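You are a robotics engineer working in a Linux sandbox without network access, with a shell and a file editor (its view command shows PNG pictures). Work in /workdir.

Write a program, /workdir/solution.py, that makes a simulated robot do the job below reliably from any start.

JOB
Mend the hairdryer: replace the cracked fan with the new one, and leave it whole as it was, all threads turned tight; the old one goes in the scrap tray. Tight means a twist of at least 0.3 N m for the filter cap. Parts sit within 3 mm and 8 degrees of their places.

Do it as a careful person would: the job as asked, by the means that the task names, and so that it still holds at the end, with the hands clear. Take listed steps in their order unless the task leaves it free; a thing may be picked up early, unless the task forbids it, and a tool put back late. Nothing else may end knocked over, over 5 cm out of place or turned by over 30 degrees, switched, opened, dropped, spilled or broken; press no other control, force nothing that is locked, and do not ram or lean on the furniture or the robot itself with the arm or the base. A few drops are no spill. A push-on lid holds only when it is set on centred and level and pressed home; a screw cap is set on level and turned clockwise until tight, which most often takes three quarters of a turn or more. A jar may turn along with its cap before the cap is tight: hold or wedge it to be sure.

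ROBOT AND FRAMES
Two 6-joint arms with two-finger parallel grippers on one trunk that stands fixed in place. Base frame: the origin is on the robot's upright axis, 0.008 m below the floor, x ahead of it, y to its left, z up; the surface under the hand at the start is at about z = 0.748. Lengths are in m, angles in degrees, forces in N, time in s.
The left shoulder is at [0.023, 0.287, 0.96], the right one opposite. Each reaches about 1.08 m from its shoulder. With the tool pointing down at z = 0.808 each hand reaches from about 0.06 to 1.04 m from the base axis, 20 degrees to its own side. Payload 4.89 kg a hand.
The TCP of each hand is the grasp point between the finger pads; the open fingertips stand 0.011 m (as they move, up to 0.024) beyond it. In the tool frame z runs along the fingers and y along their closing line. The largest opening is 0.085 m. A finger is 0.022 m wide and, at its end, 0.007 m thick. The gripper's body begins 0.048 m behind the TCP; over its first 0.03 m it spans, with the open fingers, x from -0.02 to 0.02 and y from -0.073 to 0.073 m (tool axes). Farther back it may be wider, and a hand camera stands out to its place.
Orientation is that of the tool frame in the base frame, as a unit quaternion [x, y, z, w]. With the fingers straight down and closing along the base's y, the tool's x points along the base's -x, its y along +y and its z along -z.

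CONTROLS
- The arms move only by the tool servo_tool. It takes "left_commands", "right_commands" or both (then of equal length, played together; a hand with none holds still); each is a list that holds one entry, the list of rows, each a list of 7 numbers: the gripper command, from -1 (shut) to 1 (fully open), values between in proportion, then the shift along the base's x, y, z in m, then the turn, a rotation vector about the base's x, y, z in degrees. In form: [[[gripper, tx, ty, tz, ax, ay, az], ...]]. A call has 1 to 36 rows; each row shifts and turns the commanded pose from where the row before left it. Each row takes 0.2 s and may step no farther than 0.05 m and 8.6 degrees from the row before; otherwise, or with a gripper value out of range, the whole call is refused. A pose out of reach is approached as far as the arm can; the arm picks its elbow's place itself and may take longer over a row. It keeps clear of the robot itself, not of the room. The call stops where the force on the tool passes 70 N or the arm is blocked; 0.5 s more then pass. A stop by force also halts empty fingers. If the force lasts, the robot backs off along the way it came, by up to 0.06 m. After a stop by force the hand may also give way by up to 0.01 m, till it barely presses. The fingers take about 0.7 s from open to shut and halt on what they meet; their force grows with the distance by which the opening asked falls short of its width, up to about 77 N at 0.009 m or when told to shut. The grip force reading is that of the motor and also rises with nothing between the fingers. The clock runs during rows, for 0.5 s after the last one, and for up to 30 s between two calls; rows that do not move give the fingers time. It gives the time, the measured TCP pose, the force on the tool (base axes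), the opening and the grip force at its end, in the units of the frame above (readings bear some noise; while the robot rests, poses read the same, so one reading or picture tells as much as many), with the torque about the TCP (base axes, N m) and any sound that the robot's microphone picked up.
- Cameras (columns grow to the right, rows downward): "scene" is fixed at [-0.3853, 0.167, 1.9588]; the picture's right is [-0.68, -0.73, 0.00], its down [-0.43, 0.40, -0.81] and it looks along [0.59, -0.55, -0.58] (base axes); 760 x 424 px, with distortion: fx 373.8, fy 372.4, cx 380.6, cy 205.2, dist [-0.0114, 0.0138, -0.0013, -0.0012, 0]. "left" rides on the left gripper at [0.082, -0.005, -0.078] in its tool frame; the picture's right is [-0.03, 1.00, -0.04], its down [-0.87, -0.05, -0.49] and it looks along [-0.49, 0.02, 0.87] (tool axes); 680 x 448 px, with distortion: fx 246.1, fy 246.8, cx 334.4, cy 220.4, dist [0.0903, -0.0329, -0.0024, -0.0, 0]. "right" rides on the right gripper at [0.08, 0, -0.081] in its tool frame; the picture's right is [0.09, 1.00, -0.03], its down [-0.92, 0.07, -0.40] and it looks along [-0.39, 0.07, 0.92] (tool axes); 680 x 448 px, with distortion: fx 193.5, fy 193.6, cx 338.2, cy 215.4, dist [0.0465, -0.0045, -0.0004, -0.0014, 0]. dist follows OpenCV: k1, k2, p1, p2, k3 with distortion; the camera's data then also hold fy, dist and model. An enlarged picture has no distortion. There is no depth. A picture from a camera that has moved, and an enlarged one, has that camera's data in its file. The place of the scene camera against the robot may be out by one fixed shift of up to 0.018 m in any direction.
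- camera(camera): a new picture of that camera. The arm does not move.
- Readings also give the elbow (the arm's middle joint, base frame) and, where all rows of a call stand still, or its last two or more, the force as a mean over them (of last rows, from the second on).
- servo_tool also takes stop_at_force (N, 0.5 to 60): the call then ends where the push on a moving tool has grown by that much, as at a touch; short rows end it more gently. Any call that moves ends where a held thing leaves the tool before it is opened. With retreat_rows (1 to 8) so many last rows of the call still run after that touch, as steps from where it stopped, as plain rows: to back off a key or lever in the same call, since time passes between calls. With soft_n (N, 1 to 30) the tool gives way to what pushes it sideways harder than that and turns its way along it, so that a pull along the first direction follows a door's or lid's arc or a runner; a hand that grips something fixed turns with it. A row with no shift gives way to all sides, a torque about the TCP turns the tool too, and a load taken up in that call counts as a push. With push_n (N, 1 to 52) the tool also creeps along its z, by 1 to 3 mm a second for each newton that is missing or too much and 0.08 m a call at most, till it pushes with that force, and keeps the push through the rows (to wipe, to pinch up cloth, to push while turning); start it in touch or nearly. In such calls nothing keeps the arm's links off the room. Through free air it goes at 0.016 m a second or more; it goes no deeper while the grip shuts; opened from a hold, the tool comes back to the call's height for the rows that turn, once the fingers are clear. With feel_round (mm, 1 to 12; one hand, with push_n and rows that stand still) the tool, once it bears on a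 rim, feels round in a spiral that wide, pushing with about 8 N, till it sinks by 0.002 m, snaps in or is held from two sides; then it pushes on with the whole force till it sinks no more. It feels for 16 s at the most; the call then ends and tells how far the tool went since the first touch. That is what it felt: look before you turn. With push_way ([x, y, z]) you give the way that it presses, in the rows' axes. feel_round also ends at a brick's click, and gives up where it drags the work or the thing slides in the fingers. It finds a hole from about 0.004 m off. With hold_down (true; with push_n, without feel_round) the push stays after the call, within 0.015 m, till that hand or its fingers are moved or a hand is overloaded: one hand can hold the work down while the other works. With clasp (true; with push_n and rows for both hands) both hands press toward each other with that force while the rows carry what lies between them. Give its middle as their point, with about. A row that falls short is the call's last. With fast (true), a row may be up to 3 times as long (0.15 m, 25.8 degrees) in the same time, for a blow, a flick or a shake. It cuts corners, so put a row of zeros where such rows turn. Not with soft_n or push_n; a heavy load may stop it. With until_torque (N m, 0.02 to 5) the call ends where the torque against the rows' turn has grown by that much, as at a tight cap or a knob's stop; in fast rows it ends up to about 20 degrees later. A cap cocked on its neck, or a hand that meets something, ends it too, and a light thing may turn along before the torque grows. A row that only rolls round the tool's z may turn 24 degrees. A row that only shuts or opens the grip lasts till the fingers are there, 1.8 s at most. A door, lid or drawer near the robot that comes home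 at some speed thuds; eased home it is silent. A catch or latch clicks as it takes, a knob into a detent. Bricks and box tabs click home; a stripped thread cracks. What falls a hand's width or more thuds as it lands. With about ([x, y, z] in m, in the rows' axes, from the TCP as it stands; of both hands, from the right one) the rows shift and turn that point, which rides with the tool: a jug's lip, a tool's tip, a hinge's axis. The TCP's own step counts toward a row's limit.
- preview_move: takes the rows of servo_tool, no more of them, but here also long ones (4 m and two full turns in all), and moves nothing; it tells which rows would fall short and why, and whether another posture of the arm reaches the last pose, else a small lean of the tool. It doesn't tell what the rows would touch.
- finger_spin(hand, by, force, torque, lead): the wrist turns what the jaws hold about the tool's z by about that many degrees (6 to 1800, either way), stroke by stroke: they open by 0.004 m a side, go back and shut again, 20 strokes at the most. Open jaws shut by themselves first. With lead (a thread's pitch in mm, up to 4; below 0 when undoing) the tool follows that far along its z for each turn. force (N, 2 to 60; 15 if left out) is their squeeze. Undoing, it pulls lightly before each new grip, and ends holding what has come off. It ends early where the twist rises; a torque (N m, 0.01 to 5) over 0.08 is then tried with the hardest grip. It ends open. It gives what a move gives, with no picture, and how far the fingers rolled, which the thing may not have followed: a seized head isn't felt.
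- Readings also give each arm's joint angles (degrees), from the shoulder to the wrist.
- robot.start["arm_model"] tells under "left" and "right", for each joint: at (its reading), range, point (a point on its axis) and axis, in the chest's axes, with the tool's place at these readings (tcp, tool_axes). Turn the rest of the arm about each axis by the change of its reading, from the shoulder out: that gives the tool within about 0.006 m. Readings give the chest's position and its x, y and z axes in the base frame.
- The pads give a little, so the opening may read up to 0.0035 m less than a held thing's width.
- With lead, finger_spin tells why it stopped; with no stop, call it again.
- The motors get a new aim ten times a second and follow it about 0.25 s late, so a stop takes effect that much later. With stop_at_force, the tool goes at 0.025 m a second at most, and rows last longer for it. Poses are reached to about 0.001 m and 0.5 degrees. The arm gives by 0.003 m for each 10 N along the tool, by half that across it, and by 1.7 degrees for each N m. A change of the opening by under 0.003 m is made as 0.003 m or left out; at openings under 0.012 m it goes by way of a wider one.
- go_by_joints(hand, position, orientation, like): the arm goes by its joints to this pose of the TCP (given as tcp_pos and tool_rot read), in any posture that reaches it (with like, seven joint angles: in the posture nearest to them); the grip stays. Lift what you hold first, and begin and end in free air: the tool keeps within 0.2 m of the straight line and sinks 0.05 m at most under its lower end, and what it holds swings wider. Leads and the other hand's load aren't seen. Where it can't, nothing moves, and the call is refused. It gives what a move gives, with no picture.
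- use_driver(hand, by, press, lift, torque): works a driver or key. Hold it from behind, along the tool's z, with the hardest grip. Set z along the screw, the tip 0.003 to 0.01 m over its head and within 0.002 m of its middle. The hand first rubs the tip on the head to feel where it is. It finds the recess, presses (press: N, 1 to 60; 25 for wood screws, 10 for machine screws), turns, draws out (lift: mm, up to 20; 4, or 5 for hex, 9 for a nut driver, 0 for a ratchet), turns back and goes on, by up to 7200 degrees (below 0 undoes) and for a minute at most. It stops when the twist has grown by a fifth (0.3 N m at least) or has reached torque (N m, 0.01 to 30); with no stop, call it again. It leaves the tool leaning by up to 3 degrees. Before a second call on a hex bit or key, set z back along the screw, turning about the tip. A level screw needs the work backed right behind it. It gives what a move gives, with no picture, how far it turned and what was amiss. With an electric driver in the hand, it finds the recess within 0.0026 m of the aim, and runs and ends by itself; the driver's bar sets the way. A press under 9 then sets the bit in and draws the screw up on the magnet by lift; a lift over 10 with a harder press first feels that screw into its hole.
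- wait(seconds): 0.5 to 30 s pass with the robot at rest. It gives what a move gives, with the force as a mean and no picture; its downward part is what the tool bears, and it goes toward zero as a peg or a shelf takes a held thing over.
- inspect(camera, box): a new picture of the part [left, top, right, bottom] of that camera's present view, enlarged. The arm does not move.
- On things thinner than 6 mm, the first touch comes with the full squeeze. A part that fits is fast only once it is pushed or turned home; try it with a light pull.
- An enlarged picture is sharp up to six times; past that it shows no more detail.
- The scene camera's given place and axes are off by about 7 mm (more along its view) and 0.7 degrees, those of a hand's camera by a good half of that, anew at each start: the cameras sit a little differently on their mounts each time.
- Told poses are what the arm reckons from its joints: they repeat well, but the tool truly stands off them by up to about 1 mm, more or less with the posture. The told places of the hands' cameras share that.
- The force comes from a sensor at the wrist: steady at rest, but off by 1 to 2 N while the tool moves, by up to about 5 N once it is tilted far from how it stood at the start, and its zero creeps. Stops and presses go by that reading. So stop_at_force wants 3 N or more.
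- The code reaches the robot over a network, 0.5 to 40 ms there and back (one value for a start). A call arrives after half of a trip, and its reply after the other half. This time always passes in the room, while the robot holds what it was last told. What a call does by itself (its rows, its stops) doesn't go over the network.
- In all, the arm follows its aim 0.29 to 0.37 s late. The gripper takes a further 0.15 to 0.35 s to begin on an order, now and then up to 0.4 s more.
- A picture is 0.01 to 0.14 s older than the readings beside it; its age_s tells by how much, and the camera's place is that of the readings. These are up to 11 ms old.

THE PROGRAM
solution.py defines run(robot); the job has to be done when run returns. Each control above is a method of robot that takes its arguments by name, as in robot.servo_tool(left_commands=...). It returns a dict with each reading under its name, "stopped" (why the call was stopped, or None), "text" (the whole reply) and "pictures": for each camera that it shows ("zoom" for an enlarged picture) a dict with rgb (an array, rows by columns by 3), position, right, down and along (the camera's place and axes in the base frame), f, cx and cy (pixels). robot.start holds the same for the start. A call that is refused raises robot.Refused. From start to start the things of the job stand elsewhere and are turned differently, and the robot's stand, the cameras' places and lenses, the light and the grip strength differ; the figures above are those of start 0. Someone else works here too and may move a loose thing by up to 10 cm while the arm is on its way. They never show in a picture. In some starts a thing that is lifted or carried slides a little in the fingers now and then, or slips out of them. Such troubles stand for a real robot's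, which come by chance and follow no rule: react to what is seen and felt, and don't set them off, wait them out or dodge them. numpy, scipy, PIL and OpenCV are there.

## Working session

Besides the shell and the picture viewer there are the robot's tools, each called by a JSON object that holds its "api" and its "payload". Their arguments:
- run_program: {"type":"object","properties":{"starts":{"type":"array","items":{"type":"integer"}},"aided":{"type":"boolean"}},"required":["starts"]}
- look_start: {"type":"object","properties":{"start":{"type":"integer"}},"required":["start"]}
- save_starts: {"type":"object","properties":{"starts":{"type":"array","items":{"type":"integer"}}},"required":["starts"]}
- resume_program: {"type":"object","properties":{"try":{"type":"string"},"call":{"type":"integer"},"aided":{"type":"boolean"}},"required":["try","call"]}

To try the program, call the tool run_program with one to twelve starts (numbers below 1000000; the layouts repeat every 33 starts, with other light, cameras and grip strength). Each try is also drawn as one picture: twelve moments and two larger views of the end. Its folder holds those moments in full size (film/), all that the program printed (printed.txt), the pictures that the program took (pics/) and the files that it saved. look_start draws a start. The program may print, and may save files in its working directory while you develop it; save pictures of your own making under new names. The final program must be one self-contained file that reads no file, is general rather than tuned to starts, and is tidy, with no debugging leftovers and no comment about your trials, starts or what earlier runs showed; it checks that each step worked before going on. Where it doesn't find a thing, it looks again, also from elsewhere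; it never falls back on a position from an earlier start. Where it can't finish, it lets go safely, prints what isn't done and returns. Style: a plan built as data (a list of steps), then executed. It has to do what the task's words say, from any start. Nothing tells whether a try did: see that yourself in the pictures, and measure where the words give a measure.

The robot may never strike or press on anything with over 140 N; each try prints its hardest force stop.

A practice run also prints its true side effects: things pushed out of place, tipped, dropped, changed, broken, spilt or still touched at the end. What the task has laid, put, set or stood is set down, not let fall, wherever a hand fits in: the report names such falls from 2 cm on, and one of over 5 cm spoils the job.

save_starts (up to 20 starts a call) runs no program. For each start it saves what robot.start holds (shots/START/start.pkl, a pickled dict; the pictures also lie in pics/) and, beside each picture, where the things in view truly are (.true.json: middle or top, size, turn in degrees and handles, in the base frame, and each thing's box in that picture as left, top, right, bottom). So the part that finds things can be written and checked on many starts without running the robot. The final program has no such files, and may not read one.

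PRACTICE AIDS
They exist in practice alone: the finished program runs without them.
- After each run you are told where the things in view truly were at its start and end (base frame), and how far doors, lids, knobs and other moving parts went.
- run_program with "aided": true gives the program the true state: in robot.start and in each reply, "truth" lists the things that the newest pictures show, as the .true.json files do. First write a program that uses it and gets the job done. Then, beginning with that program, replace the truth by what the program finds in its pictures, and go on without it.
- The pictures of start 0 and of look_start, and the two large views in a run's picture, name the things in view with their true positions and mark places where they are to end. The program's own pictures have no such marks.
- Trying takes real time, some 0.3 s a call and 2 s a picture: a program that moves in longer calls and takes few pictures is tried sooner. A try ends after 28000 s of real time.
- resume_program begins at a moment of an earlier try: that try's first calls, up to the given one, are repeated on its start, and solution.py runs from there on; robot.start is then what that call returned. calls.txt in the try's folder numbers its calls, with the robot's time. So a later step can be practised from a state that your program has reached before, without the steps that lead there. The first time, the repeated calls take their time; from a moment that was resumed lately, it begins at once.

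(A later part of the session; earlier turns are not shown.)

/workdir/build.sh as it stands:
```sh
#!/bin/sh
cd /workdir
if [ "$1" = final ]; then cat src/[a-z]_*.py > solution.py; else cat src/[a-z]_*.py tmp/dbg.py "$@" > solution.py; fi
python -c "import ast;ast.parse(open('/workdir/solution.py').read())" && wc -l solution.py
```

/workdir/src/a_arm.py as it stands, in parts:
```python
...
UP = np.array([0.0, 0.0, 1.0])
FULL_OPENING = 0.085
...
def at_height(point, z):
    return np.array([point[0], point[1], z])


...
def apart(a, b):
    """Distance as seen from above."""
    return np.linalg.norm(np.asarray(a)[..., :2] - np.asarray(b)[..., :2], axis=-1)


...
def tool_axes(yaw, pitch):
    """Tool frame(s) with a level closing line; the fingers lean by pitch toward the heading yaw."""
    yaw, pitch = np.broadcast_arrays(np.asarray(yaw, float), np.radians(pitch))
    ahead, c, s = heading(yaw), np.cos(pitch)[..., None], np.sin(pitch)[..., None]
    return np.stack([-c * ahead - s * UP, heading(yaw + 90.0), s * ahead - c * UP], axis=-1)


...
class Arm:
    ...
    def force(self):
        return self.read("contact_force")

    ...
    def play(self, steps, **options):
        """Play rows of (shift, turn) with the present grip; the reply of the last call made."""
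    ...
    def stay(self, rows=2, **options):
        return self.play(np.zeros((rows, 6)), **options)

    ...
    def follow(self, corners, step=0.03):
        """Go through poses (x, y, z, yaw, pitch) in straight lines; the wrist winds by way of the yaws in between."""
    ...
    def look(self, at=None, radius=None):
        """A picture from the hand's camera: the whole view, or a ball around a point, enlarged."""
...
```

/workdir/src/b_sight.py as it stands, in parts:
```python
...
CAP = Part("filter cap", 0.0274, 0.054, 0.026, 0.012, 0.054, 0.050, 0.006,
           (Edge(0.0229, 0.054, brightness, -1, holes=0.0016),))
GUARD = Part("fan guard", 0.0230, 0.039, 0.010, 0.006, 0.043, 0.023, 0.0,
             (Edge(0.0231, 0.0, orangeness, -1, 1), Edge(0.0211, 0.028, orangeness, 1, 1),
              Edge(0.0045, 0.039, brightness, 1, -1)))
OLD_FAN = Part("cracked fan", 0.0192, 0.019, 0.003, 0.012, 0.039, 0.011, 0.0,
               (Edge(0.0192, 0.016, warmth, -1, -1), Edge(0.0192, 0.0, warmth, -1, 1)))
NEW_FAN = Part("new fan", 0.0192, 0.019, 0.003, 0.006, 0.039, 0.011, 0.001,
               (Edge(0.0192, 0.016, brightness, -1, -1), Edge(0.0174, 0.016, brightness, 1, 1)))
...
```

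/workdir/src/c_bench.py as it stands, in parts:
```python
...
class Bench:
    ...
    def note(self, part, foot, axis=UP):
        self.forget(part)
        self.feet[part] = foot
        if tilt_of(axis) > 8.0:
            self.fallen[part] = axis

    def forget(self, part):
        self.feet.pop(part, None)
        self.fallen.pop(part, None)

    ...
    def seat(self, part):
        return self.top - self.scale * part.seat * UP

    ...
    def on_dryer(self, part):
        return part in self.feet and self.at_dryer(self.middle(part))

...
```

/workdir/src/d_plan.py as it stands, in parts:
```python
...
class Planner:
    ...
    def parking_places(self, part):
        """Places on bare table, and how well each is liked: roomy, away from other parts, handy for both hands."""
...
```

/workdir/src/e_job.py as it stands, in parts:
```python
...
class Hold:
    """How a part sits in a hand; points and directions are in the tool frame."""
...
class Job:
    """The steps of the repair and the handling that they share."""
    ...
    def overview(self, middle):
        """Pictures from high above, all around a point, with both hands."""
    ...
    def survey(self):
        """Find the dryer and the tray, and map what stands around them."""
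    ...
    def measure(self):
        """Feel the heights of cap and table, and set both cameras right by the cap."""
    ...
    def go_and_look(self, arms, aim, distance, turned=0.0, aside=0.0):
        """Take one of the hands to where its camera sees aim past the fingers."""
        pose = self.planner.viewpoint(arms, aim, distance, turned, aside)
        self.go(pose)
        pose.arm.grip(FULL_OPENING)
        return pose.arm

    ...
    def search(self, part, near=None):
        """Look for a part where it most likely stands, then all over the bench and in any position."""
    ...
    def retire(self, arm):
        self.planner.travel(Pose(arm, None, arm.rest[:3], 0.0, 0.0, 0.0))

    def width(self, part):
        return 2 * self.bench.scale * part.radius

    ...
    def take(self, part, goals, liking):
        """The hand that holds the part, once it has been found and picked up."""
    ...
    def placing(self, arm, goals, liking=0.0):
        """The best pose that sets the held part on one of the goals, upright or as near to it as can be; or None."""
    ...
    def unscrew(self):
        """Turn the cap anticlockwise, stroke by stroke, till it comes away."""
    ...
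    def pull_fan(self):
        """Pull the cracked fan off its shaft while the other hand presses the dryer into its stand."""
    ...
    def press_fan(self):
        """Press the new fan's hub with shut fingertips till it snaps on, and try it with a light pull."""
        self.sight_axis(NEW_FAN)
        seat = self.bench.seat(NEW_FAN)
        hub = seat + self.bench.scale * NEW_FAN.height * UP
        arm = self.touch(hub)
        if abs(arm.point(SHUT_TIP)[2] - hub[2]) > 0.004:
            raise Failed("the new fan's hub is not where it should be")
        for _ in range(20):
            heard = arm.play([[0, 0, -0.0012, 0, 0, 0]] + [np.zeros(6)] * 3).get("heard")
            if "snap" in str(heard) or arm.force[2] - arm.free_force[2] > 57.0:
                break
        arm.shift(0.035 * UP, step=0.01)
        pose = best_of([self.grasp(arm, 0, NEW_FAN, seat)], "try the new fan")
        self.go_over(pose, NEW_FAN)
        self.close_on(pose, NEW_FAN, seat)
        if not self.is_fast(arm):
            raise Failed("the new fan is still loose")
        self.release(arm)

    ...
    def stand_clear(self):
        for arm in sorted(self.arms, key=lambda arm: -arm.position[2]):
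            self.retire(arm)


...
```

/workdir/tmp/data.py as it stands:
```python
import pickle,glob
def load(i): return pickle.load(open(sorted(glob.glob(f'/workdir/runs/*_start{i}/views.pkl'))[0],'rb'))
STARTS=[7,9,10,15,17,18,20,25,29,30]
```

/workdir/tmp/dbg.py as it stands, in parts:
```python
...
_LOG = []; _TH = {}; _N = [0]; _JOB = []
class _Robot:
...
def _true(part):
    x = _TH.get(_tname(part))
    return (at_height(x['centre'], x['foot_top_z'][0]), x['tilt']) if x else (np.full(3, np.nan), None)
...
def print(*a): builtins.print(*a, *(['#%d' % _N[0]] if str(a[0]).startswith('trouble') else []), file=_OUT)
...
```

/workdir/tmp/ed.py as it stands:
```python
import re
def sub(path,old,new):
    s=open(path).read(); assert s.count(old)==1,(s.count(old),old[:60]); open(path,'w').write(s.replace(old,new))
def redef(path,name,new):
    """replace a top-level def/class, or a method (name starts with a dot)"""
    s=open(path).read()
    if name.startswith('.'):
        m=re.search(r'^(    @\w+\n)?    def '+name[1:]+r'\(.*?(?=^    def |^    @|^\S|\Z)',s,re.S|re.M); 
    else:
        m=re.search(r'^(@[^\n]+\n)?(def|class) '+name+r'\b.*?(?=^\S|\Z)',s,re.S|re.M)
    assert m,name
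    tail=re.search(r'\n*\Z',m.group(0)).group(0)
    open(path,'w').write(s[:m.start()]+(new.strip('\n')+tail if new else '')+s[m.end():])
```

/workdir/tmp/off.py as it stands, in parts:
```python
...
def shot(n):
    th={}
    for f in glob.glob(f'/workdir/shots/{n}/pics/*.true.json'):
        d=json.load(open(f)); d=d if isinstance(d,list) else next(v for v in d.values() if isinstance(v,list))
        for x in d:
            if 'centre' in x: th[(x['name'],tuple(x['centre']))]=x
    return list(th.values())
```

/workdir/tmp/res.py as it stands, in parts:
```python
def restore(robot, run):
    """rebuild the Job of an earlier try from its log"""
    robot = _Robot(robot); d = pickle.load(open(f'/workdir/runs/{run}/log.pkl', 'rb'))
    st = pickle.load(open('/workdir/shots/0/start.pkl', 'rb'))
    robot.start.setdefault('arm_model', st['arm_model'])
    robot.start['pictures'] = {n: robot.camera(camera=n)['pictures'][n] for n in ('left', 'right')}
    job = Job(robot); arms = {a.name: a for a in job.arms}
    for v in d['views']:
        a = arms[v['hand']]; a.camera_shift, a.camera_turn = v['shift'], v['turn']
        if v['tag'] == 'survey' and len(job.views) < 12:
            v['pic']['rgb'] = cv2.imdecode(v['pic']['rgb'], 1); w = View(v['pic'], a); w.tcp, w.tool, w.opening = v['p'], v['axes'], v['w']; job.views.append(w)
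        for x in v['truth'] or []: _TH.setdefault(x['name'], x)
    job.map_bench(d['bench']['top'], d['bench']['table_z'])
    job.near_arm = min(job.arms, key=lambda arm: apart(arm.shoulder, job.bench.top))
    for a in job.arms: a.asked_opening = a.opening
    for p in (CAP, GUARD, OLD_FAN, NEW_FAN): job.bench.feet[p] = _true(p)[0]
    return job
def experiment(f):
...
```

View /workdir/tmp/a.png

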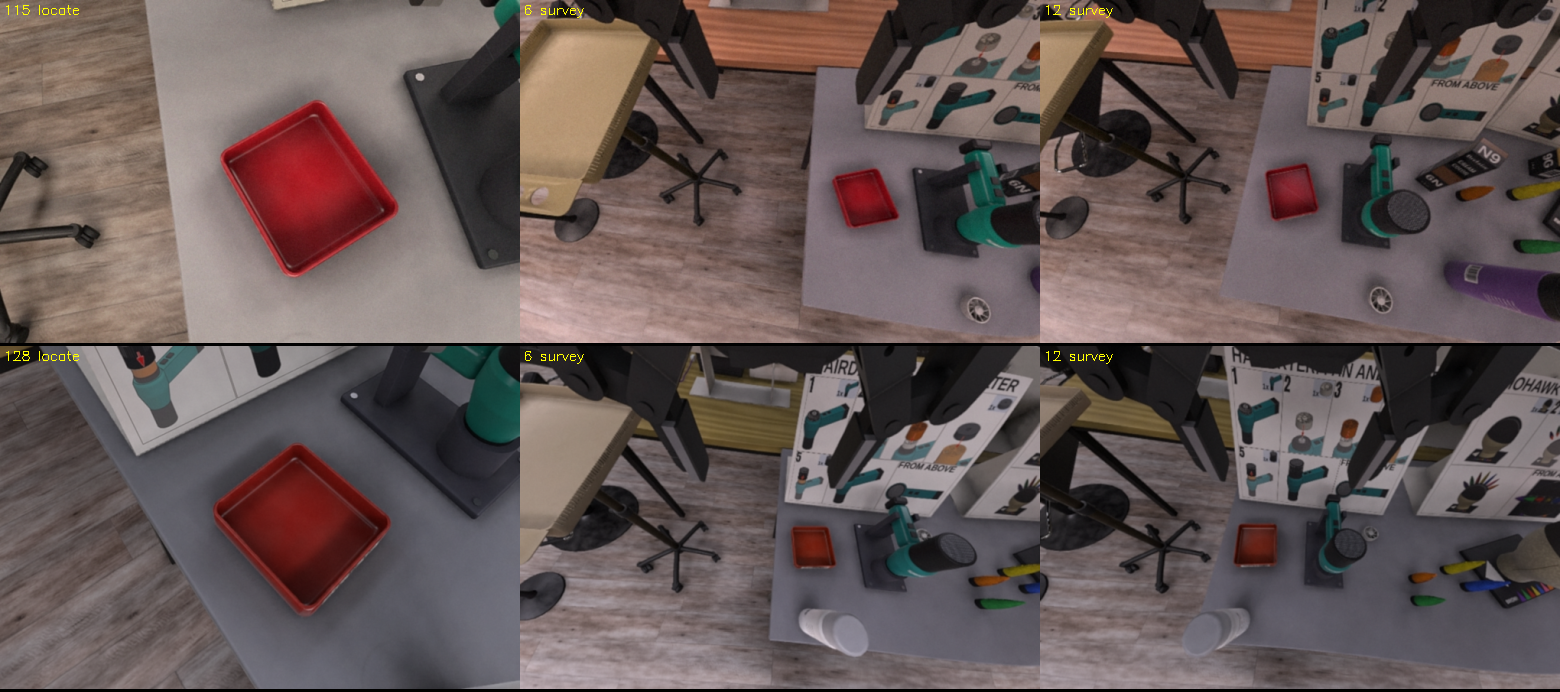

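```bash
cd /workdir && python - <<'E'
import sys; sys.path.insert(0,'tmp')
from ed import *
sub('src/e_job.py','''        for _ in range(20):
            heard = arm.play([[0, 0, -0.0012, 0, 0, 0]] + [np.zeros(6)] * 3).get("heard")
            if "snap" in str(heard) or arm.force[2] - arm.free_force[2] > 57.0:''','''        for _ in range(30):
            heard = arm.play([[0, 0, -0.002, 0, 0, 0]] + [np.zeros(6)] * 3).get("heard")
            if "snap" in str(heard) or arm.force[2] - arm.free_force[2] > 58.0:''')
E
grep -B8 -m1 'put the filter cap aside' runs/027_start12/log.txt | cut -c1-160; sed -n 215,226p runs/027_start12/calls.txt; grep -m2 bench runs/027_start12/log.txt; ls -d runs/*start3 
```

```text
    #176 close filter cap w 56.4 of 57.1 73.7 [-0.2  0.   0.6]
    #180 fast True
    #191 close filter cap w 56.8 of 57.1 77.6 [-0.1 -0.7  0.7]
    #195 fast True
    #202 close filter cap w 56.1 of 57.1 72.0 [0.1 0.1 0.4]
    #206 fast True
    #213 close filter cap w 56.4 of 57.1 74.0 [ 0.  -0.3  0.6]
    #219 fast False
put the filter cap aside
215 328.8 s servo_tool
216 330.1 s servo_tool
217 331.7 s servo_tool
218 333.0 s servo_tool
219 335.3 s servo_tool
220 336.4 s servo_tool
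221 337.3 s servo_tool
222 338.2 s servo_tool
223 339.9 s servo_tool
224 341.9 s servo_tool
225 342.2 s servo_tool
226 343.1 s servo_tool
look the bench over
    bench [814.  -15.3 933. ] table 751.4 scale 1.020 heading 6.0 ([0.817, -0.013, 0.906], [0.878, 0.934]) [0.749, 0.768]
runs/021_start3
```

View /workdir/runs/027_start12/film.png

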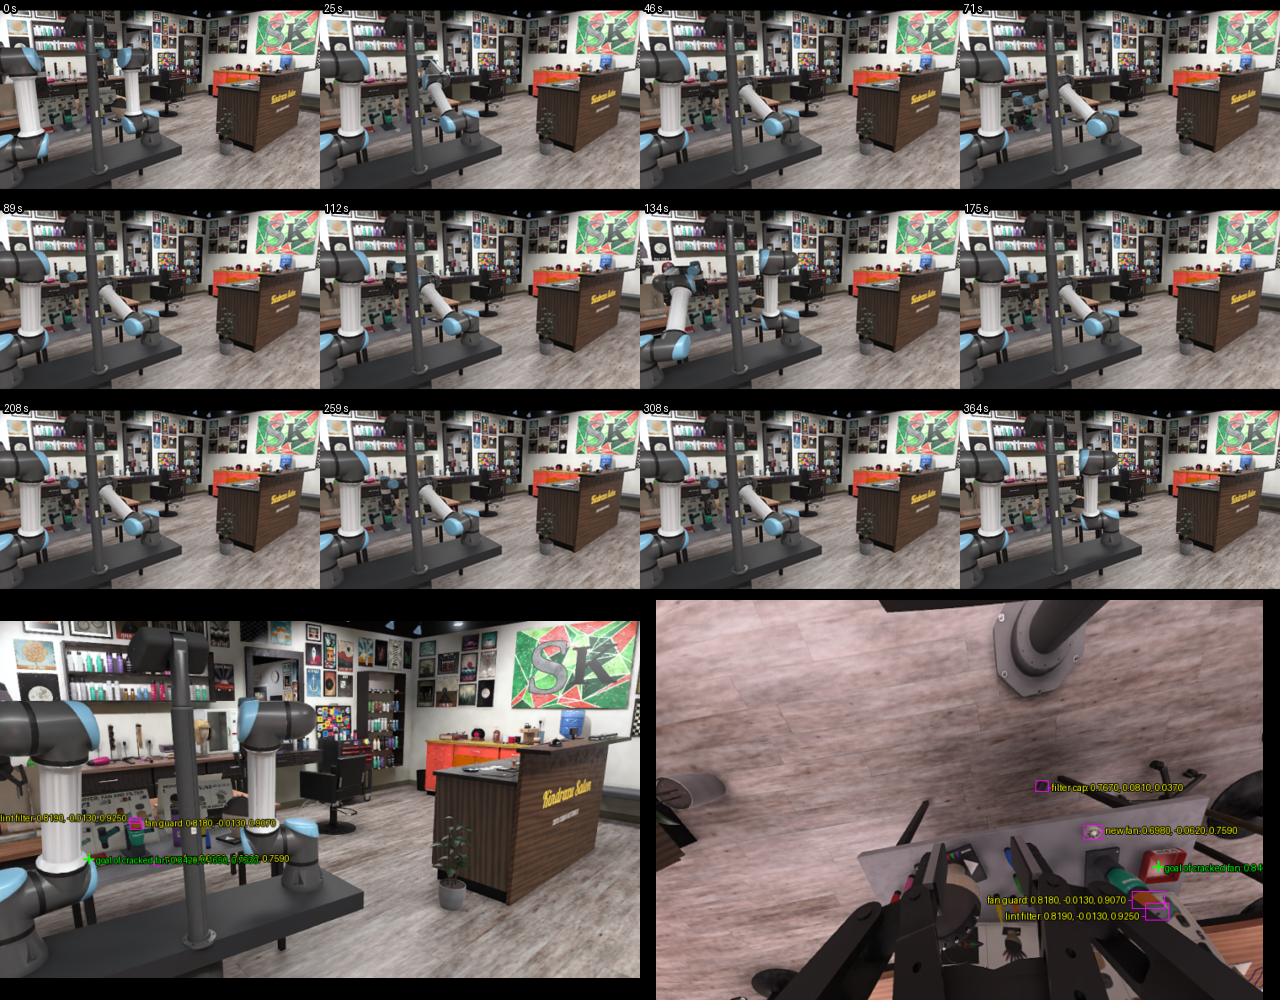

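```bash
cd /workdir && grep -n "0.002, 0, 0, 0" src/e_job.py && cat > tmp/e20.py <<'E'


@experiment
def run(robot):
    job = restore(robot, '027_start12'); arm = job.arms[1]; b = job.bench
    arm.asked_opening = job.width(CAP) - CAP.squeeze
    foot = _true(CAP)[0]; foot = b.seat(CAP) + 0.006 * UP
    arm.holds = Hold(CAP, (foot - arm.position) @ arm.axes * [1, 0, 1], 0.0, arm.opening, b.scale * CAP.height)
    b.forget(CAP)
    pose = job.placing(arm, *job.planner.parking_places(CAP))
    route = job.planner.route(arm, pose.position + 0.036 * UP, pose.yaw, pose.pitch)
    print(b.top * 1e3, arm.position * 1e3, arm.yaw, [r * [1e3, 1e3, 1e3, 1, 1] for r in route])
    arm.holds = None
    p = np.r_[arm.position, arm.yaw, arm.pitch]
    for c in route:
        n = int(np.ceil(np.linalg.norm((c - p)[:3]) / 0.015))
        for q in np.linspace(p, c, n + 1)[1:]:
            try: arm.follow([q])
            except Failed as e: print(e)
            x = _TH['filter cap']; print(arm.readings['time_s'], arm.position * 1e3, '%.1f' % (arm.opening * 1e3), x['centre'], x['tilt'])
        p = c
E
./build.sh tmp/res.py tmp/e20.py
```

```text
510:            heard = arm.play([[0, 0, -0.002, 0, 0, 0]] + [np.zeros(6)] * 3).get("heard")
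1665 solution.py
```

{"api": "resume_program", "payload": {"try": "027_start12", "call": 222, "aided": true}}

```text
start 12: the program ran to its end; ended at 338 s after 2 calls; force stops 0; side effects: dryer cap is still touched; picture: runs/028_start12/film.png
truly, at the start (base frame, m): new fan middle [0.698, -0.062, 0.759], turned -40.0 degrees; filter cap middle [0.817, -0.013, 0.906], turned -85.0 degrees; scrap tray inside top [0.842, 0.165, 0.753], turned -87.0 degrees; blue hair spike middle [0.748, -0.316, 0.795], turned -47.0 degrees
truly, at the end (base frame, m): new fan middle [0.698, -0.062, 0.759], turned -40.0 degrees; filter cap middle [0.817, -0.014, 0.912], turned 34.0 degrees; scrap tray inside top [0.842, 0.165, 0.753], turned -87.0 degrees; cordless hairdryer middle [0.877, -0.008, 0.832], turned -84.0 degrees; silver shampoo bottle middle [0.87, -0.211, 0.844], turned 142.0 degrees; scrap tray middle [0.842, 0.165, 0.762], turned -87.0 degrees; dryer leaflet middle [1.074, 0.057, 0.874], turned -85.0 degrees; green hair spike middle [0.857, -0.287, 0.79], turned -47.0 degrees; blue hair spike middle [0.748, -0.316, 0.795], turned -47.0 degrees; yellow hair spike middle [0.941, -0.359, 0.797], turned -64.0 degrees
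```

```bash
cd /workdir && cat $(ls -d runs/* | tail -1)/log.txt | cut -c1-250
```

```text
    bench [817.2 -13.7 934. ] table 748.6 scale 1.042 heading 6.5 ([0.817, -0.014, 0.912], [0.884, 0.94]) [0.749, 0.768]
Traceback (most recent call last):
  File "solution.py", line 1641, in run
    try: f(robot)
         ~^^^^^^^
  File "solution.py", line 1654, in run
    pose = job.placing(arm, *job.planner.parking_places(CAP))
                             ~~~~~~~~~~~~~~~~~~~~~~~~~~^^^^^
  File "solution.py", line 894, in parking_places
    raise Failed(f"the table has no free place for the {part.name}")
<run_path>.Failed: the table has no free place for the filter cap
```

```bash
cd /workdir && python - <<'E'
import sys; sys.path.insert(0,'tmp')
from ed import *
sub('tmp/res.py',"    for p in (CAP, GUARD, OLD_FAN, NEW_FAN): job.bench.feet[p] = _true(p)[0]","    for p in (CAP, GUARD, OLD_FAN, NEW_FAN):\n        if np.isfinite(_true(p)[0][0]): job.bench.feet[p] = _true(p)[0]")
E
./build.sh tmp/res.py tmp/e20.py
```

```text
1666 solution.py
```

{"api": "resume_program", "payload": {"try": "027_start12", "call": 222, "aided": true}}

```text
start 12: the program ran to its end; ended at 369 s after 31 calls; force stops 0; side effects: dryer cap is still touched; picture: runs/029_start12/film.png
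truly, at the start (base frame, m): new fan middle [0.698, -0.062, 0.759], turned -40.0 degrees; filter cap middle [0.817, -0.013, 0.906], turned -85.0 degrees; scrap tray inside top [0.842, 0.165, 0.753], turned -87.0 degrees; blue hair spike middle [0.748, -0.316, 0.795], turned -47.0 degrees
truly, at the end (base frame, m): fan guard middle [0.817, -0.013, 0.907], turned -83.0 degrees; lint filter middle [0.817, -0.012, 0.924], turned -83.0 degrees; new fan middle [0.698, -0.062, 0.759], turned -40.0 degrees; filter cap middle [0.707, 0.071, 0.813], turned 27.0 degrees; scrap tray inside top [0.842, 0.165, 0.753], turned -87.0 degrees; cordless hairdryer middle [0.877, -0.007, 0.832], turned -85.0 degrees; scrap tray middle [0.842, 0.165, 0.762], turned -87.0 degrees; silver shampoo bottle middle [0.87, -0.211, 0.844], turned 142.0 degrees; dryer leaflet middle [1.074, 0.057, 0.874], turned -85.0 degrees; green hair spike middle [0.857, -0.287, 0.79], turned -47.0 degrees; blue hair spike middle [0.748, -0.316, 0.795], turned -47.0 degrees
```

```bash
cd /workdir && cat $(ls -d runs/* | tail -1)/log.txt | cut -c1-350
```

```text
    bench [817.2 -13.7 934. ] table 748.6 scale 1.042 heading 6.5 ([0.817, -0.014, 0.912], [0.884, 0.94]) [0.749, 0.768]
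[817.2 -13.7 934. ] [817.  -14.  926.2] 92.10590487050658 [array([ 817. ,  -14. , 1007. ,   92.1,   -0.3]), array([ 762.1,   28.4, 1007. ,   88.6,   -0.2]), array([ 707.2,   70.8, 1007. ,   85.2,    0. ]), array([707.2,  70.8, 827. ,  85.2,   0. ])]
      #3 MOVED filter cap [0.817, -0.014, 0.912] -> [0.817, -0.013, 0.927] tilt 1
342.7 [817.1 -13.6 941. ] 56.4 [0.817, -0.013, 0.927] 1
      #4 MOVED filter cap [0.817, -0.013, 0.927] -> [0.817, -0.014, 0.938] tilt 0
343.6 [817.3 -13.6 951.9] 56.4 [0.817, -0.014, 0.938] 0
      #5 MOVED filter cap [0.817, -0.014, 0.938] -> [0.817, -0.014, 0.953] tilt 1
344.5 [816.4 -14.7 967.5] 56.4 [0.817, -0.014, 0.953] 1
      #6 MOVED filter cap [0.817, -0.014, 0.953] -> [0.817, -0.013, 0.966] tilt 0
345.4 [817.3 -13.8 979.8] 56.4 [0.817, -0.013, 0.966] 0
      #7 MOVED filter cap [0.817, -0.013, 0.966] -> [0.817, -0.013, 0.979] tilt 1
346.3 [817.2 -13.7 993.5] 56.4 [0.817, -0.013, 0.979] 1
      #8 MOVED filter cap [0.817, -0.013, 0.979] -> [0.817, -0.014, 0.993] tilt 1
347.3 [ 816.6  -14.3 1007.4] 56.4 [0.817, -0.014, 0.993] 1
      #9 MOVED filter cap [0.817, -0.014, 0.993] -> [0.806, -0.005, 0.992] tilt 1
348.2 [ 805.9   -5.5 1006.4] 56.4 [0.806, -0.005, 0.992] 1
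      #10 MOVED filter cap [0.806, -0.005, 0.992] -> [0.795, 0.003, 0.994] tilt 0
349.2 [ 795.3    2.9 1007.8] 56.4 [0.795, 0.003, 0.994] 0
      #11 MOVED filter cap [0.795, 0.003, 0.994] -> [0.784, 0.012, 0.992] tilt 0
350.1 [ 784.2   11.8 1006.1] 56.4 [0.784, 0.012, 0.992] 0
      #12 MOVED filter cap [0.784, 0.012, 0.992] -> [0.773, 0.02, 0.994] tilt 1
351.0 [ 772.7   19.5 1008. ] 56.4 [0.773, 0.02, 0.994] 1
      #13 MOVED filter cap [0.773, 0.02, 0.994] -> [0.762, 0.029, 0.993] tilt 1
352.0 [ 762.1   29.  1006.9] 56.4 [0.762, 0.029, 0.993] 1
      #14 MOVED filter cap [0.762, 0.029, 0.993] -> [0.751, 0.037, 0.992] tilt 0
352.9 [ 751.5   36.3 1006.5] 56.4 [0.751, 0.037, 0.992] 0
      #15 MOVED filter cap [0.751, 0.037, 0.992] -> [0.74, 0.046, 0.993] tilt 0
353.8 [ 739.9   45.2 1007.4] 56.4 [0.74, 0.046, 0.993] 0
      #16 MOVED filter cap [0.74, 0.046, 0.993] -> [0.729, 0.055, 0.993] tilt 1
354.7 [ 729.8   54.2 1006.9] 56.4 [0.729, 0.055, 0.993] 1
      #17 MOVED filter cap [0.729, 0.055, 0.993] -> [0.718, 0.062, 0.992] tilt 0
355.6 [ 717.9   62.  1006.6] 56.4 [0.718, 0.062, 0.992] 0
      #18 MOVED filter cap [0.718, 0.062, 0.992] -> [0.707, 0.071, 0.993] tilt 0
356.6 [ 707.    71.  1007.3] 56.4 [0.707, 0.071, 0.993] 0
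      #19 MOVED filter cap [0.707, 0.071, 0.993] -> [0.707, 0.071, 0.979] tilt 0
357.5 [707.1  70.9 993.2] 56.4 [0.707, 0.071, 0.979] 0
      #20 MOVED filter cap [0.707, 0.071, 0.979] -> [0.708, 0.071, 0.965] tilt 1
358.4 [708.2  70.6 979.8] 56.4 [0.708, 0.071, 0.965] 1
      #21 MOVED filter cap [0.708, 0.071, 0.965] -> [0.707, 0.071, 0.951] tilt 0
359.3 [707.   71.5 965.4] 56.4 [0.707, 0.071, 0.951] 0
      #22 MOVED filter cap [0.707, 0.071, 0.951] -> [0.706, 0.071, 0.937] tilt 0
360.2 [706.5  70.6 951.4] 56.4 [0.706, 0.071, 0.937] 0
      #23 MOVED filter cap [0.706, 0.071, 0.937] -> [0.707, 0.071, 0.923] tilt 0
361.2 [707.   70.2 937.6] 56.4 [0.707, 0.071, 0.923] 0
      #24 MOVED filter cap [0.707, 0.071, 0.923] -> [0.708, 0.072, 0.91] tilt 0
362.1 [707.9  71.2 923.8] 56.4 [0.708, 0.072, 0.91] 0
      #25 MOVED filter cap [0.708, 0.072, 0.91] -> [0.707, 0.071, 0.897] tilt 1
363.0 [707.3  70.9 910.7] 56.4 [0.707, 0.071, 0.897] 1
      #26 MOVED filter cap [0.707, 0.071, 0.897] -> [0.707, 0.071, 0.882] tilt 0
363.9 [707.2  70.6 896. ] 56.4 [0.707, 0.071, 0.882] 0
      #27 MOVED filter cap [0.707, 0.071, 0.882] -> [0.707, 0.071, 0.868] tilt 0
364.9 [707.2  70.7 882.5] 56.4 [0.707, 0.071, 0.868] 0
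      #28 MOVED filter cap [0.707, 0.071, 0.868] -> [0.707, 0.071, 0.854] tilt 0
365.8 [707.3  70.8 868.6] 56.4 [0.707, 0.071, 0.854] 0
      #29 MOVED filter cap [0.707, 0.071, 0.854] -> [0.706, 0.071, 0.841] tilt 1
366.7 [706.6  71.2 854.9] 56.4 [0.706, 0.071, 0.841] 1
      #30 MOVED filter cap [0.706, 0.071, 0.841] -> [0.707, 0.071, 0.826] tilt 1
367.6 [707.1  70.9 840.1] 56.4 [0.707, 0.071, 0.826] 1
      #31 MOVED filter cap [0.707, 0.071, 0.826] -> [0.707, 0.071, 0.813] tilt 0
368.5 [707.5  70.7 827.5] 56.4 [0.707, 0.071, 0.813] 0
```

```bash
cd /workdir
cd tmp && python - <<'E'
from off import *
for x in shot(12):
    if 'fan' in x['name'] or 'cap' in x['name']: print(x)
E
grep -E "MOVED|trouble|thud" ../runs/021_start3/log.txt ../runs/021_start3/printed.txt 2>/dev/null | cut -c1-200 | head; grep -A3 '#731' ../runs/027_start22/log.txt | cut -c1-200; grep MOVED ../runs/027_start22/log.txt | cut -c1-200
```

```text
{'name': 'new fan', 'centre': [0.698, -0.062, 0.759], 'size': [0.04, 0.04, 0.02], 'yaw': -40.0, 'tilt': 0, 'foot_top_z': [0.749, 0.768], 'box': [213, 231, 235, 250]}
{'name': 'filter cap', 'centre': [0.817, -0.013, 0.906], 'size': [0.057, 0.057, 0.056], 'yaw': -85.0, 'tilt': 0, 'foot_top_z': [0.878, 0.934], 'box': [229, 313, 256, 360]}
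../runs/021_start3/log.txt:      #216 servo_tool {} stopped in row 6 (right hand): the held thing left the tool; the commanded pose is now the measured one {'heard': 'thud'} [-0.1, -0.1, -0.1] [0.05, 
../runs/021_start3/log.txt:      #218 MOVED filter cap [0.737, 0.039, 0.787] -> [0.741, 0.038, 0.78] tilt 131
../runs/021_start3/printed.txt:      #218 MOVED filter cap [0.737, 0.039, 0.787] -> [0.741, 0.038, 0.78] tilt 131
      #731 {} stopped in row 6 (left hand): the held thing left the tool; the comman {} [-0.9, 0.6, 0.3] [-0.09, -0.1, -0.03]
trouble: the new fan slipped out of the fingers #731
put the new fan aside
trouble: the new fan is not to be found #740
put the new fan aside
```

```bash
cd /workdir && cat > tmp/e21.py <<'E'


def _drop(job, part, rng):
    b = job.bench
    goals = {OLD_FAN: b.tray_places, NEW_FAN: lambda: (b.seat(NEW_FAN), 0.0)}.get(part, lambda: job.planner.parking_places(part))()
    arm = job.take(part, *goals)
    pose = job.placing(arm, *goals) or job.placing(arm, *job.planner.parking_places(part))
    for o in job.arms:
        if o is not arm: job.retire(o)
    route = job.planner.route(arm, pose.position + 0.036 * UP, pose.yaw, pose.pitch)
    path = [np.r_[arm.position, arm.yaw, arm.pitch]]
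    for c in route:
        way = c - path[-1]; n = int(np.ceil(max(np.linalg.norm(way[:3]) / 0.03, np.linalg.norm(way[3:]) / 7.5)))
        if n: path += list(np.linspace(path[-1], c, n + 1)[1:])
    path = np.array(path)
    ok = [i for i in range(len(path)) if apart(path[i], b.top) > 0.045 and apart(path[i], path[0]) > 0.02 and apart(path[i], path[-1]) > 0.001]
    k = int(rng.choice(ok)) if ok else len(path) // 2
    path = path[:k + 3]
    frames = Rotation.from_matrix([arm.axes, *tool_axes(path[1:, 3], path[1:, 4])])
    steps = np.hstack([np.diff(path[:, :3], axis=0), (frames[1:] * frames[:-1].inv()).as_rotvec(degrees=True)])
    wide = arm.holds.width + 0.012
    rows = [[2 * (wide if i >= k - 1 else arm.asked_opening) / FULL_OPENING - 1, *map(float, s)] for i, s in enumerate(steps)]
    arm.holds = None; arm.asked_opening = wide
    if len(rows) > 36: arm.readings.update(arm.robot.servo_tool(**{arm.name + '_commands': [rows[:-20]]})); rows = rows[-20:]
    arm.readings.update(arm.robot.servo_tool(**{arm.name + '_commands': [rows]}))
    arm.stay(20); job.retire(arm)
    for n in [part.name] + ['lint filter'] * (part is GUARD):
        x = _TH[n]; print('DROP', n, 'from', (path[k][:3] - b.top) * 1e3, 'to', (np.array(x['centre']) - at_height(b.top, b.table_z)) * 1e3, 'tilt', x['tilt'])
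    x = _TH[part.name]
    if x['centre'][2] > b.table_z: b.note(part, at_height(x['centre'], x['foot_top_z'][0]))

@experiment
def run(robot):
    job = Job(_Robot(robot)); job.survey(); job.measure(); b = job.bench
    rng = np.random.default_rng(int(b.top[0] * 1e6))
    job.search(NEW_FAN, at_height(_true(NEW_FAN)[0], b.table_z))
    job.unscrew()
    try:
        _drop(job, CAP, rng)
        if not b.on_dryer(CAP):
            _drop(job, GUARD, rng)
            if not b.on_dryer(GUARD):
                job.pull_fan(); _drop(job, OLD_FAN, rng)
        _drop(job, NEW_FAN, rng)
    except Failed as e:
        print('trouble', e)
    job.stand_clear(); job.overview(job.middle)
    for n in ('filter cap', 'fan guard', 'lint filter', 'cracked fan', 'new fan'):
        x = _TH.get(n)
        if not x or x['centre'][2] < b.table_z: continue
        c = np.array(x['centre']); print('END', n, (c - at_height(b.top, b.table_z)) * 1e3, 'tilt', x['tilt'])
        if n == 'lint filter' and np.linalg.norm(c - _TH['fan guard']['centre']) < 0.022: continue
        c = c + rng.uniform(-0.008, 0.008, 3)
        for turned in (0, 110, -110):
            try: job.go_and_look(job.arms, c, 0.1, turned).look(c, 0.06); _LOG[-1].update(part=n, tag='fallen')
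            except Failed as e: print('trouble', e)
    job.stand_clear()
E
./build.sh tmp/res.py tmp/e21.py
```

```text
1702 solution.py
```

{"api": "run_program", "payload": {"starts": [0,1,2,4,5,6,7,8,15,17,18,20], "aided": true}}

```text
start 0: the program ran to its end; ended at 465 s after 324 calls; force stops 0; side effects: dryer cap was dropped, not set down; picture: runs/030_start0/film.png
truly, at the start (base frame, m): new fan middle [0.651, -0.27, 0.757], turned 85.0 degrees; filter cap middle [0.777, -0.088, 0.899], turned -89.0 degrees; scrap tray inside top [0.789, 0.074, 0.752], turned -81.0 degrees; pen pot middle [0.707, -0.447, 0.797], turned -142.0 degrees; green hair spike middle [0.783, -0.325, 0.788], turned -146.0 degrees; hair color box middle [0.845, -0.203, 0.825], turned -139.0 degrees; blue hair spike middle [0.786, -0.405, 0.793], turned -98.0 degrees; cordless hairdryer middle [0.834, -0.087, 0.828], turned -89.0 degrees
truly, at the end (base frame, m):

start 1: the program ran to its end; ended at 733 s after 514 calls; force stops 0; side effects: dryer filter on the floor; dryer fan old was dropped, not set down; picture: runs/030_start1/film.png
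truly, at the start (base frame, m): new fan middle [0.719, -0.124, 0.758], turned -26.0 degrees; filter cap middle [0.819, -0.051, 0.902], turned -94.0 degrees; scrap tray inside top [0.83, 0.111, 0.753], turned -77.0 degrees; blue hair spike middle [0.717, -0.388, 0.793], turned -40.0 degrees; display head middle [0.802, -0.501, 0.853], turned -52.0 degrees; green hair spike middle [0.804, -0.341, 0.788], turned -76.0 degrees; yellow hair spike middle [0.861, -0.393, 0.795], turned -90.0 degrees; hair color box middle [0.911, -0.254, 0.826], turned -79.0 degrees; orange hair spike middle [0.876, -0.333, 0.782], turned -96.0 degrees
truly, at the end (base frame, m): fan guard middle [0.657, 0.028, 0.766], turned 0.0 degrees; lint filter middle [0.466, -0.146, 0.015], turned 16.0 degrees; new fan middle [0.684, -0.089, 0.758], turned -52.0 degrees; filter cap middle [0.796, 0.025, 0.782], turned 121.0 degrees; cracked fan middle [0.828, 0.114, 0.762], turned -42.0 degrees; scrap tray inside top [0.83, 0.112, 0.753], turned -78.0 degrees

start 2: the program ran to its end; ended at 626 s after 414 calls; force stops 0; side effects: dryer fan old on the floor; dryer guard on the floor; dryer filter on the floor; dryer fan old was dropped, not set down; picture: runs/030_start2/film.png
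truly, at the start (base frame, m): new fan middle [0.682, -0.048, 0.754], turned 137.0 degrees; filter cap middle [0.749, 0.113, 0.899], turned -88.0 degrees; scrap tray inside top [0.748, 0.307, 0.748], turned -82.0 degrees; hair color box middle [0.642, -0.165, 0.822], turned 157.0 degrees; blue hair spike middle [0.661, -0.232, 0.792], turned -56.0 degrees; display head middle [0.72, -0.388, 0.857], turned -81.0 degrees; green hair spike middle [0.699, -0.116, 0.787], turned -75.0 degrees; silver shampoo bottle middle [0.808, -0.075, 0.839], turned 70.0 degrees; yellow hair spike middle [0.804, -0.189, 0.794], turned -130.0 degrees; orange hair spike middle [0.845, -0.136, 0.78], turned -57.0 degrees; cordless hairdryer middle [0.808, 0.115, 0.826], turned -88.0 degrees; scrap tray middle [0.748, 0.307, 0.758], turned -82.0 degrees
truly, at the end (base frame, m): lint filter middle [0.218, 0.344, 0.01], turned 73.0 degrees; new fan middle [0.685, -0.057, 0.754], turned 136.0 degrees; filter cap middle [0.609, -0.032, 0.772], turned -19.0 degrees; cracked fan middle [0.407, 0.408, 0.014], turned -64.0 degrees; scrap tray inside top [0.748, 0.307, 0.748], turned -82.0 degrees; display head middle [0.72, -0.388, 0.857], turned -81.0 degrees

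start 4: the program ran to its end; ended at 673 s after 436 calls; force stops 0; side effects: dryer cap on the floor; dryer fan old was dropped, not set down; dryer fan was dropped, not set down; picture: runs/030_start4/film.png
truly, at the start (base frame, m): new fan middle [0.754, -0.247, 0.756], turned -53.0 degrees; filter cap middle [0.781, -0.133, 0.898], turned -93.0 degrees; scrap tray inside top [0.817, 0.017, 0.751], turned -86.0 degrees; green hair spike middle [0.7, -0.383, 0.786], turned -130.0 degrees; blue hair spike middle [0.674, -0.489, 0.791], turned -69.0 degrees; cordless hairdryer middle [0.839, -0.136, 0.827], turned -93.0 degrees; scrap tray middle [0.817, 0.017, 0.76], turned -86.0 degrees; yellow hair spike middle [0.814, -0.423, 0.793], turned -102.0 degrees; display head middle [0.807, -0.581, 0.852], turned -85.0 degrees
truly, at the end (base frame, m): fan guard middle [0.692, -0.061, 0.764], turned -85.0 degrees; lint filter middle [0.692, -0.061, 0.781], turned -82.0 degrees; new fan middle [0.752, -0.241, 0.756], turned -4.0 degrees; filter cap middle [0.015, 0.357, 0.034], turned 152.0 degrees; cracked fan middle [0.824, -0.059, 0.756], turned -168.0 degrees; scrap tray inside top [0.817, 0.017, 0.751], turned -86.0 degrees; blue hair spike middle [0.674, -0.489, 0.791], turned -69.0 degrees; green hair spike middle [0.7, -0.383, 0.786], turned -130.0 degrees

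start 5: the program ran to its end; ended at 698 s after 493 calls; force stops 0; side effects: dryer guard on the floor; dryer cap on the floor; dryer fan old was dropped, not set down; picture: runs/030_start5/film.png
truly, at the start (base frame, m): new fan middle [0.687, -0.166, 0.739], turned 54.0 degrees; filter cap middle [0.737, -0.082, 0.882], turned -90.0 degrees; scrap tray inside top [0.768, 0.082, 0.734], turned -99.0 degrees; green hair spike middle [0.743, -0.293, 0.774], turned -110.0 degrees; scalp massager middle [0.82, -0.222, 0.809], turned -23.0 degrees; blue hair spike middle [0.734, -0.415, 0.779], turned -72.0 degrees; cordless hairdryer middle [0.795, -0.081, 0.81], turned -90.0 degrees; display head middle [0.747, -0.589, 0.847], turned -72.0 degrees
truly, at the end (base frame, m): fan guard middle [0.302, 0.033, 0.007], turned -125.0 degrees; lint filter middle [0.616, -0.023, 0.736], turned -18.0 degrees; new fan middle [0.686, -0.39, 0.749], turned -80.0 degrees; filter cap middle [-0.219, -1.178, 0.018], turned 61.0 degrees; cracked fan middle [0.785, 0.087, 0.743], turned -15.0 degrees; scrap tray inside top [0.768, 0.082, 0.734], turned -99.0 degrees

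start 6: the program ran to its end; ended at 639 s after 402 calls; force stops 0; side effects: dryer fan old on the floor; dryer guard on the floor; dryer filter on the floor; dryer cap on the floor; dryer fan old was dropped, not set down; picture: runs/030_start6/film.png
truly, at the start (base frame, m): new fan middle [0.75, -0.015, 0.746], turned 81.0 degrees; filter cap middle [0.835, 0.147, 0.897], turned -85.0 degrees; scrap tray inside top [0.858, 0.32, 0.74], turned -71.0 degrees
truly, at the end (base frame, m): fan guard middle [0.629, 0.442, 0.014], turned 29.0 degrees; lint filter middle [0.445, -0.317, 0.002], turned -66.0 degrees; new fan middle [0.747, -0.019, 0.756], turned -161.0 degrees; filter cap middle [0.689, 0.216, 0.025], turned 21.0 degrees; cracked fan middle [0.623, 0.948, 0.016], turned -29.0 degrees; scrap tray inside top [0.858, 0.32, 0.74], turned -71.0 degrees

start 7: the program ran to its end; ended at 708 s after 501 calls; force stops 0; side effects: dryer fan old was dropped, not set down; dryer guard was dropped, not set down; picture: runs/030_start7/film.png
truly, at the start (base frame, m): new fan middle [0.735, -0.188, 0.748], turned 1.0 degrees; filter cap middle [0.779, -0.114, 0.888], turned -94.0 degrees; scrap tray inside top [0.817, 0.042, 0.742], turned -84.0 degrees; hair color box middle [0.646, -0.3, 0.816], turned -14.0 degrees; display head middle [0.713, -0.545, 0.85], turned -60.0 degrees; blue hair spike middle [0.677, -0.367, 0.786], turned -72.0 degrees; hair spray can middle [0.802, -0.286, 0.844], turned -176.0 degrees; green hair spike middle [0.734, -0.348, 0.781], turned -91.0 degrees; yellow hair spike middle [0.799, -0.395, 0.788], turned -149.0 degrees; hair color box middle [0.864, -0.475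, 0.816], turned -134.0 degrees; orange hair spike middle [0.844, -0.368, 0.775], turned -54.0 degrees; cordless hairdryer middle [0.835, -0.118, 0.818], turned -94.0 degrees
truly, at the end (base frame, m): fan guard middle [0.703, 0.043, 0.756], turned -74.0 degrees; lint filter middle [0.704, 0.043, 0.772], turned -112.0 degrees; new fan middle [0.809, -0.225, 0.748], turned -120.0 degrees; filter cap middle [0.634, -0.023, 0.765], turned 148.0 degrees; cracked fan middle [0.813, -0.046, 0.748], turned 112.0 degrees; scrap tray inside top [0.817, 0.043, 0.742], turned -84.0 degrees; hair color box middle [0.646, -0.3, 0.816], turned -14.0 degrees; display head middle [0.713, -0.545, 0.85], turned -60.0 degrees; blue hair spike middle [0.677, -0.367, 0.786], turned -72.0 degrees

start 8: the program ran to its end; ended at 394 s after 267 calls; force stops 0; side effects: dryer cap on the floor; picture: runs/030_start8/film.png
truly, at the start (base frame, m): new fan middle [0.678, -0.068, 0.752], turned -30.0 degrees; filter cap middle [0.749, -0.171, 0.898], turned -96.0 degrees; scrap tray inside top [0.807, -0.021, 0.746], turned -100.0 degrees; green hair spike middle [0.657, -0.371, 0.783], turned -70.0 degrees; blue hair spike middle [0.637, -0.464, 0.788], turned -127.0 degrees; cordless hairdryer middle [0.807, -0.177, 0.824], turned -96.0 degrees; scrap tray middle [0.807, -0.021, 0.756], turned -100.0 degrees
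truly, at the end (base frame, m):

start 15: the program ran to its end; ended at 740 s after 533 calls; force stops 0; side effects: dryer fan old was dropped, not set down; dryer guard was dropped, not set down; picture: runs/030_start15/film.png
truly, at the start (base frame, m): new fan middle [0.904, -0.287, 0.756], turned 133.0 degrees; filter cap middle [0.847, -0.195, 0.9], turned -97.0 degrees; scrap tray inside top [0.875, -0.006, 0.75], turned -92.0 degrees; dry shampoo can middle [0.708, -0.264, 0.841], turned 151.0 degrees; silver shampoo bottle middle [0.725, -0.128, 0.841], turned 175.0 degrees; blue hair spike middle [0.723, -0.489, 0.792], turned -151.0 degrees; green hair spike middle [0.782, -0.396, 0.787], turned -43.0 degrees; cordless hairdryer middle [0.905, -0.202, 0.827], turned -97.0 degrees
truly, at the end (base frame, m): fan guard middle [0.786, -0.142, 0.769], turned -104.0 degrees; lint filter middle [0.777, -0.063, 0.752], turned 67.0 degrees; new fan middle [0.903, -0.299, 0.756], turned 135.0 degrees; filter cap middle [0.743, -0.199, 0.774], turned 8.0 degrees; cracked fan middle [0.899, -0.084, 0.756], turned 156.0 degrees; scrap tray inside top [0.875, -0.006, 0.75], turned -92.0 degrees; dry shampoo can middle [0.708, -0.264, 0.841], turned 151.0 degrees

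start 17: the program ran to its end; ended at 710 s after 488 calls; force stops 0; side effects: dryer cap on the floor; dryer fan old was dropped, not set down; picture: runs/030_start17/film.png
truly, at the start (base frame, m): new fan middle [0.85, -0.256, 0.745], turned 161.0 degrees; filter cap middle [0.837, -0.168, 0.891], turned -96.0 degrees; scrap tray inside top [0.856, 0.018, 0.739], turned -82.0 degrees; hair spray can middle [0.713, -0.336, 0.84], turned 83.0 degrees; hair color box middle [0.705, -0.223, 0.813], turned -12.0 degrees; blue hair spike middle [0.71, -0.432, 0.781], turned -49.0 degrees; green hair spike middle [0.829, -0.47, 0.776], turned -51.0 degrees; display head middle [0.801, -0.663, 0.843], turned -122.0 degrees
truly, at the end (base frame, m): fan guard middle [0.798, -0.092, 0.759], turned -73.0 degrees; lint filter middle [0.751, -0.062, 0.741], turned 175.0 degrees; new fan middle [0.93, -0.287, 0.745], turned 5.0 degrees; filter cap middle [0.746, 0.091, 0.023], turned -161.0 degrees; cracked fan middle [0.875, 0.03, 0.749], turned -112.0 degrees; scrap tray inside top [0.856, 0.018, 0.739], turned -82.0 degrees; hair spray can middle [0.713, -0.336, 0.84], turned 83.0 degrees

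start 18: the program ran to its end; ended at 656 s after 428 calls; force stops 0; side effects: dryer guard on the floor; dryer filter on the floor; dryer cap on the floor; dryer fan old was dropped, not set down; dryer fan was dropped, not set down; picture: runs/030_start18/film.png
truly, at the start (base frame, m): new fan middle [0.727, -0.095, 0.753], turned -53.0 degrees; filter cap middle [0.783, 0.078, 0.896], turned -90.0 degrees; scrap tray inside top [0.781, 0.26, 0.748], turned -71.0 degrees; dry shampoo can middle [0.652, 0.057, 0.839], turned -128.0 degrees; green hair spike middle [0.734, -0.211, 0.783], turned -119.0 degrees; blue hair spike middle [0.683, -0.284, 0.788], turned -61.0 degrees; orange hair spike middle [0.805, -0.17, 0.778], turned -65.0 degrees; cordless hairdryer middle [0.841, 0.078, 0.825], turned -90.0 degrees; display head middle [0.759, -0.437, 0.849], turned -87.0 degrees; yellow hair spike middle [0.834, -0.3, 0.79], turned -37.0 degrees
truly, at the end (base frame, m): fan guard middle [0.209, 0.209, 0.021], turned -17.0 degrees; lint filter middle [0.456, 0.251, 0.01], turned -129.0 degrees; new fan middle [0.733, -0.059, 0.753], turned -46.0 degrees; filter cap middle [0.884, 1.584, 0.031], turned -133.0 degrees; cracked fan middle [0.778, 0.171, 0.753], turned 86.0 degrees; scrap tray inside top [0.781, 0.26, 0.748], turned -71.0 degrees; display head middle [0.759, -0.437, 0.849], turned -87.0 degrees

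start 20: the program ran to its end; ended at 701 s after 490 calls; force stops 0; side effects: dryer fan old on the floor; dryer guard on the floor; dryer fan old was dropped, not set down; picture: runs/030_start20/film.png
truly, at the start (base frame, m): new fan middle [0.813, -0.321, 0.757], turned -156.0 degrees; filter cap middle [0.79, -0.155, 0.897], turned -94.0 degrees; scrap tray inside top [0.835, -0.008, 0.752], turned -85.0 degrees; hair spray can middle [0.659, -0.325, 0.853], turned -149.0 degrees; blue hair spike middle [0.652, -0.495, 0.793], turned -74.0 degrees; green hair spike middle [0.726, -0.423, 0.789], turned -79.0 degrees; yellow hair spike middle [0.771, -0.467, 0.795], turned -73.0 degrees; display head middle [0.782, -0.638, 0.855], turned -61.0 degrees; dry shampoo can middle [0.919, -0.496, 0.843], turned 7.0 degrees; orange hair spike middle [0.856, -0.394, 0.783], turned -45.0 degrees; cordless hairdryer middle [0.846, -0.16, 0.827], turned -94.0 degrees
truly, at the end (base frame, m): lint filter middle [0.717, -0.049, 0.754], turned 159.0 degrees; new fan middle [0.835, -0.329, 0.757], turned -150.0 degrees; filter cap middle [0.66, -0.154, 0.775], turned 134.0 degrees; cracked fan middle [1.001, 0.702, 0.017], turned -52.0 degrees; scrap tray inside top [0.835, -0.008, 0.752], turned -85.0 degrees; hair spray can middle [0.659, -0.325, 0.853], turned -149.0 degrees; blue hair spike middle [0.652, -0.495, 0.793], turned -74.0 degrees
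```

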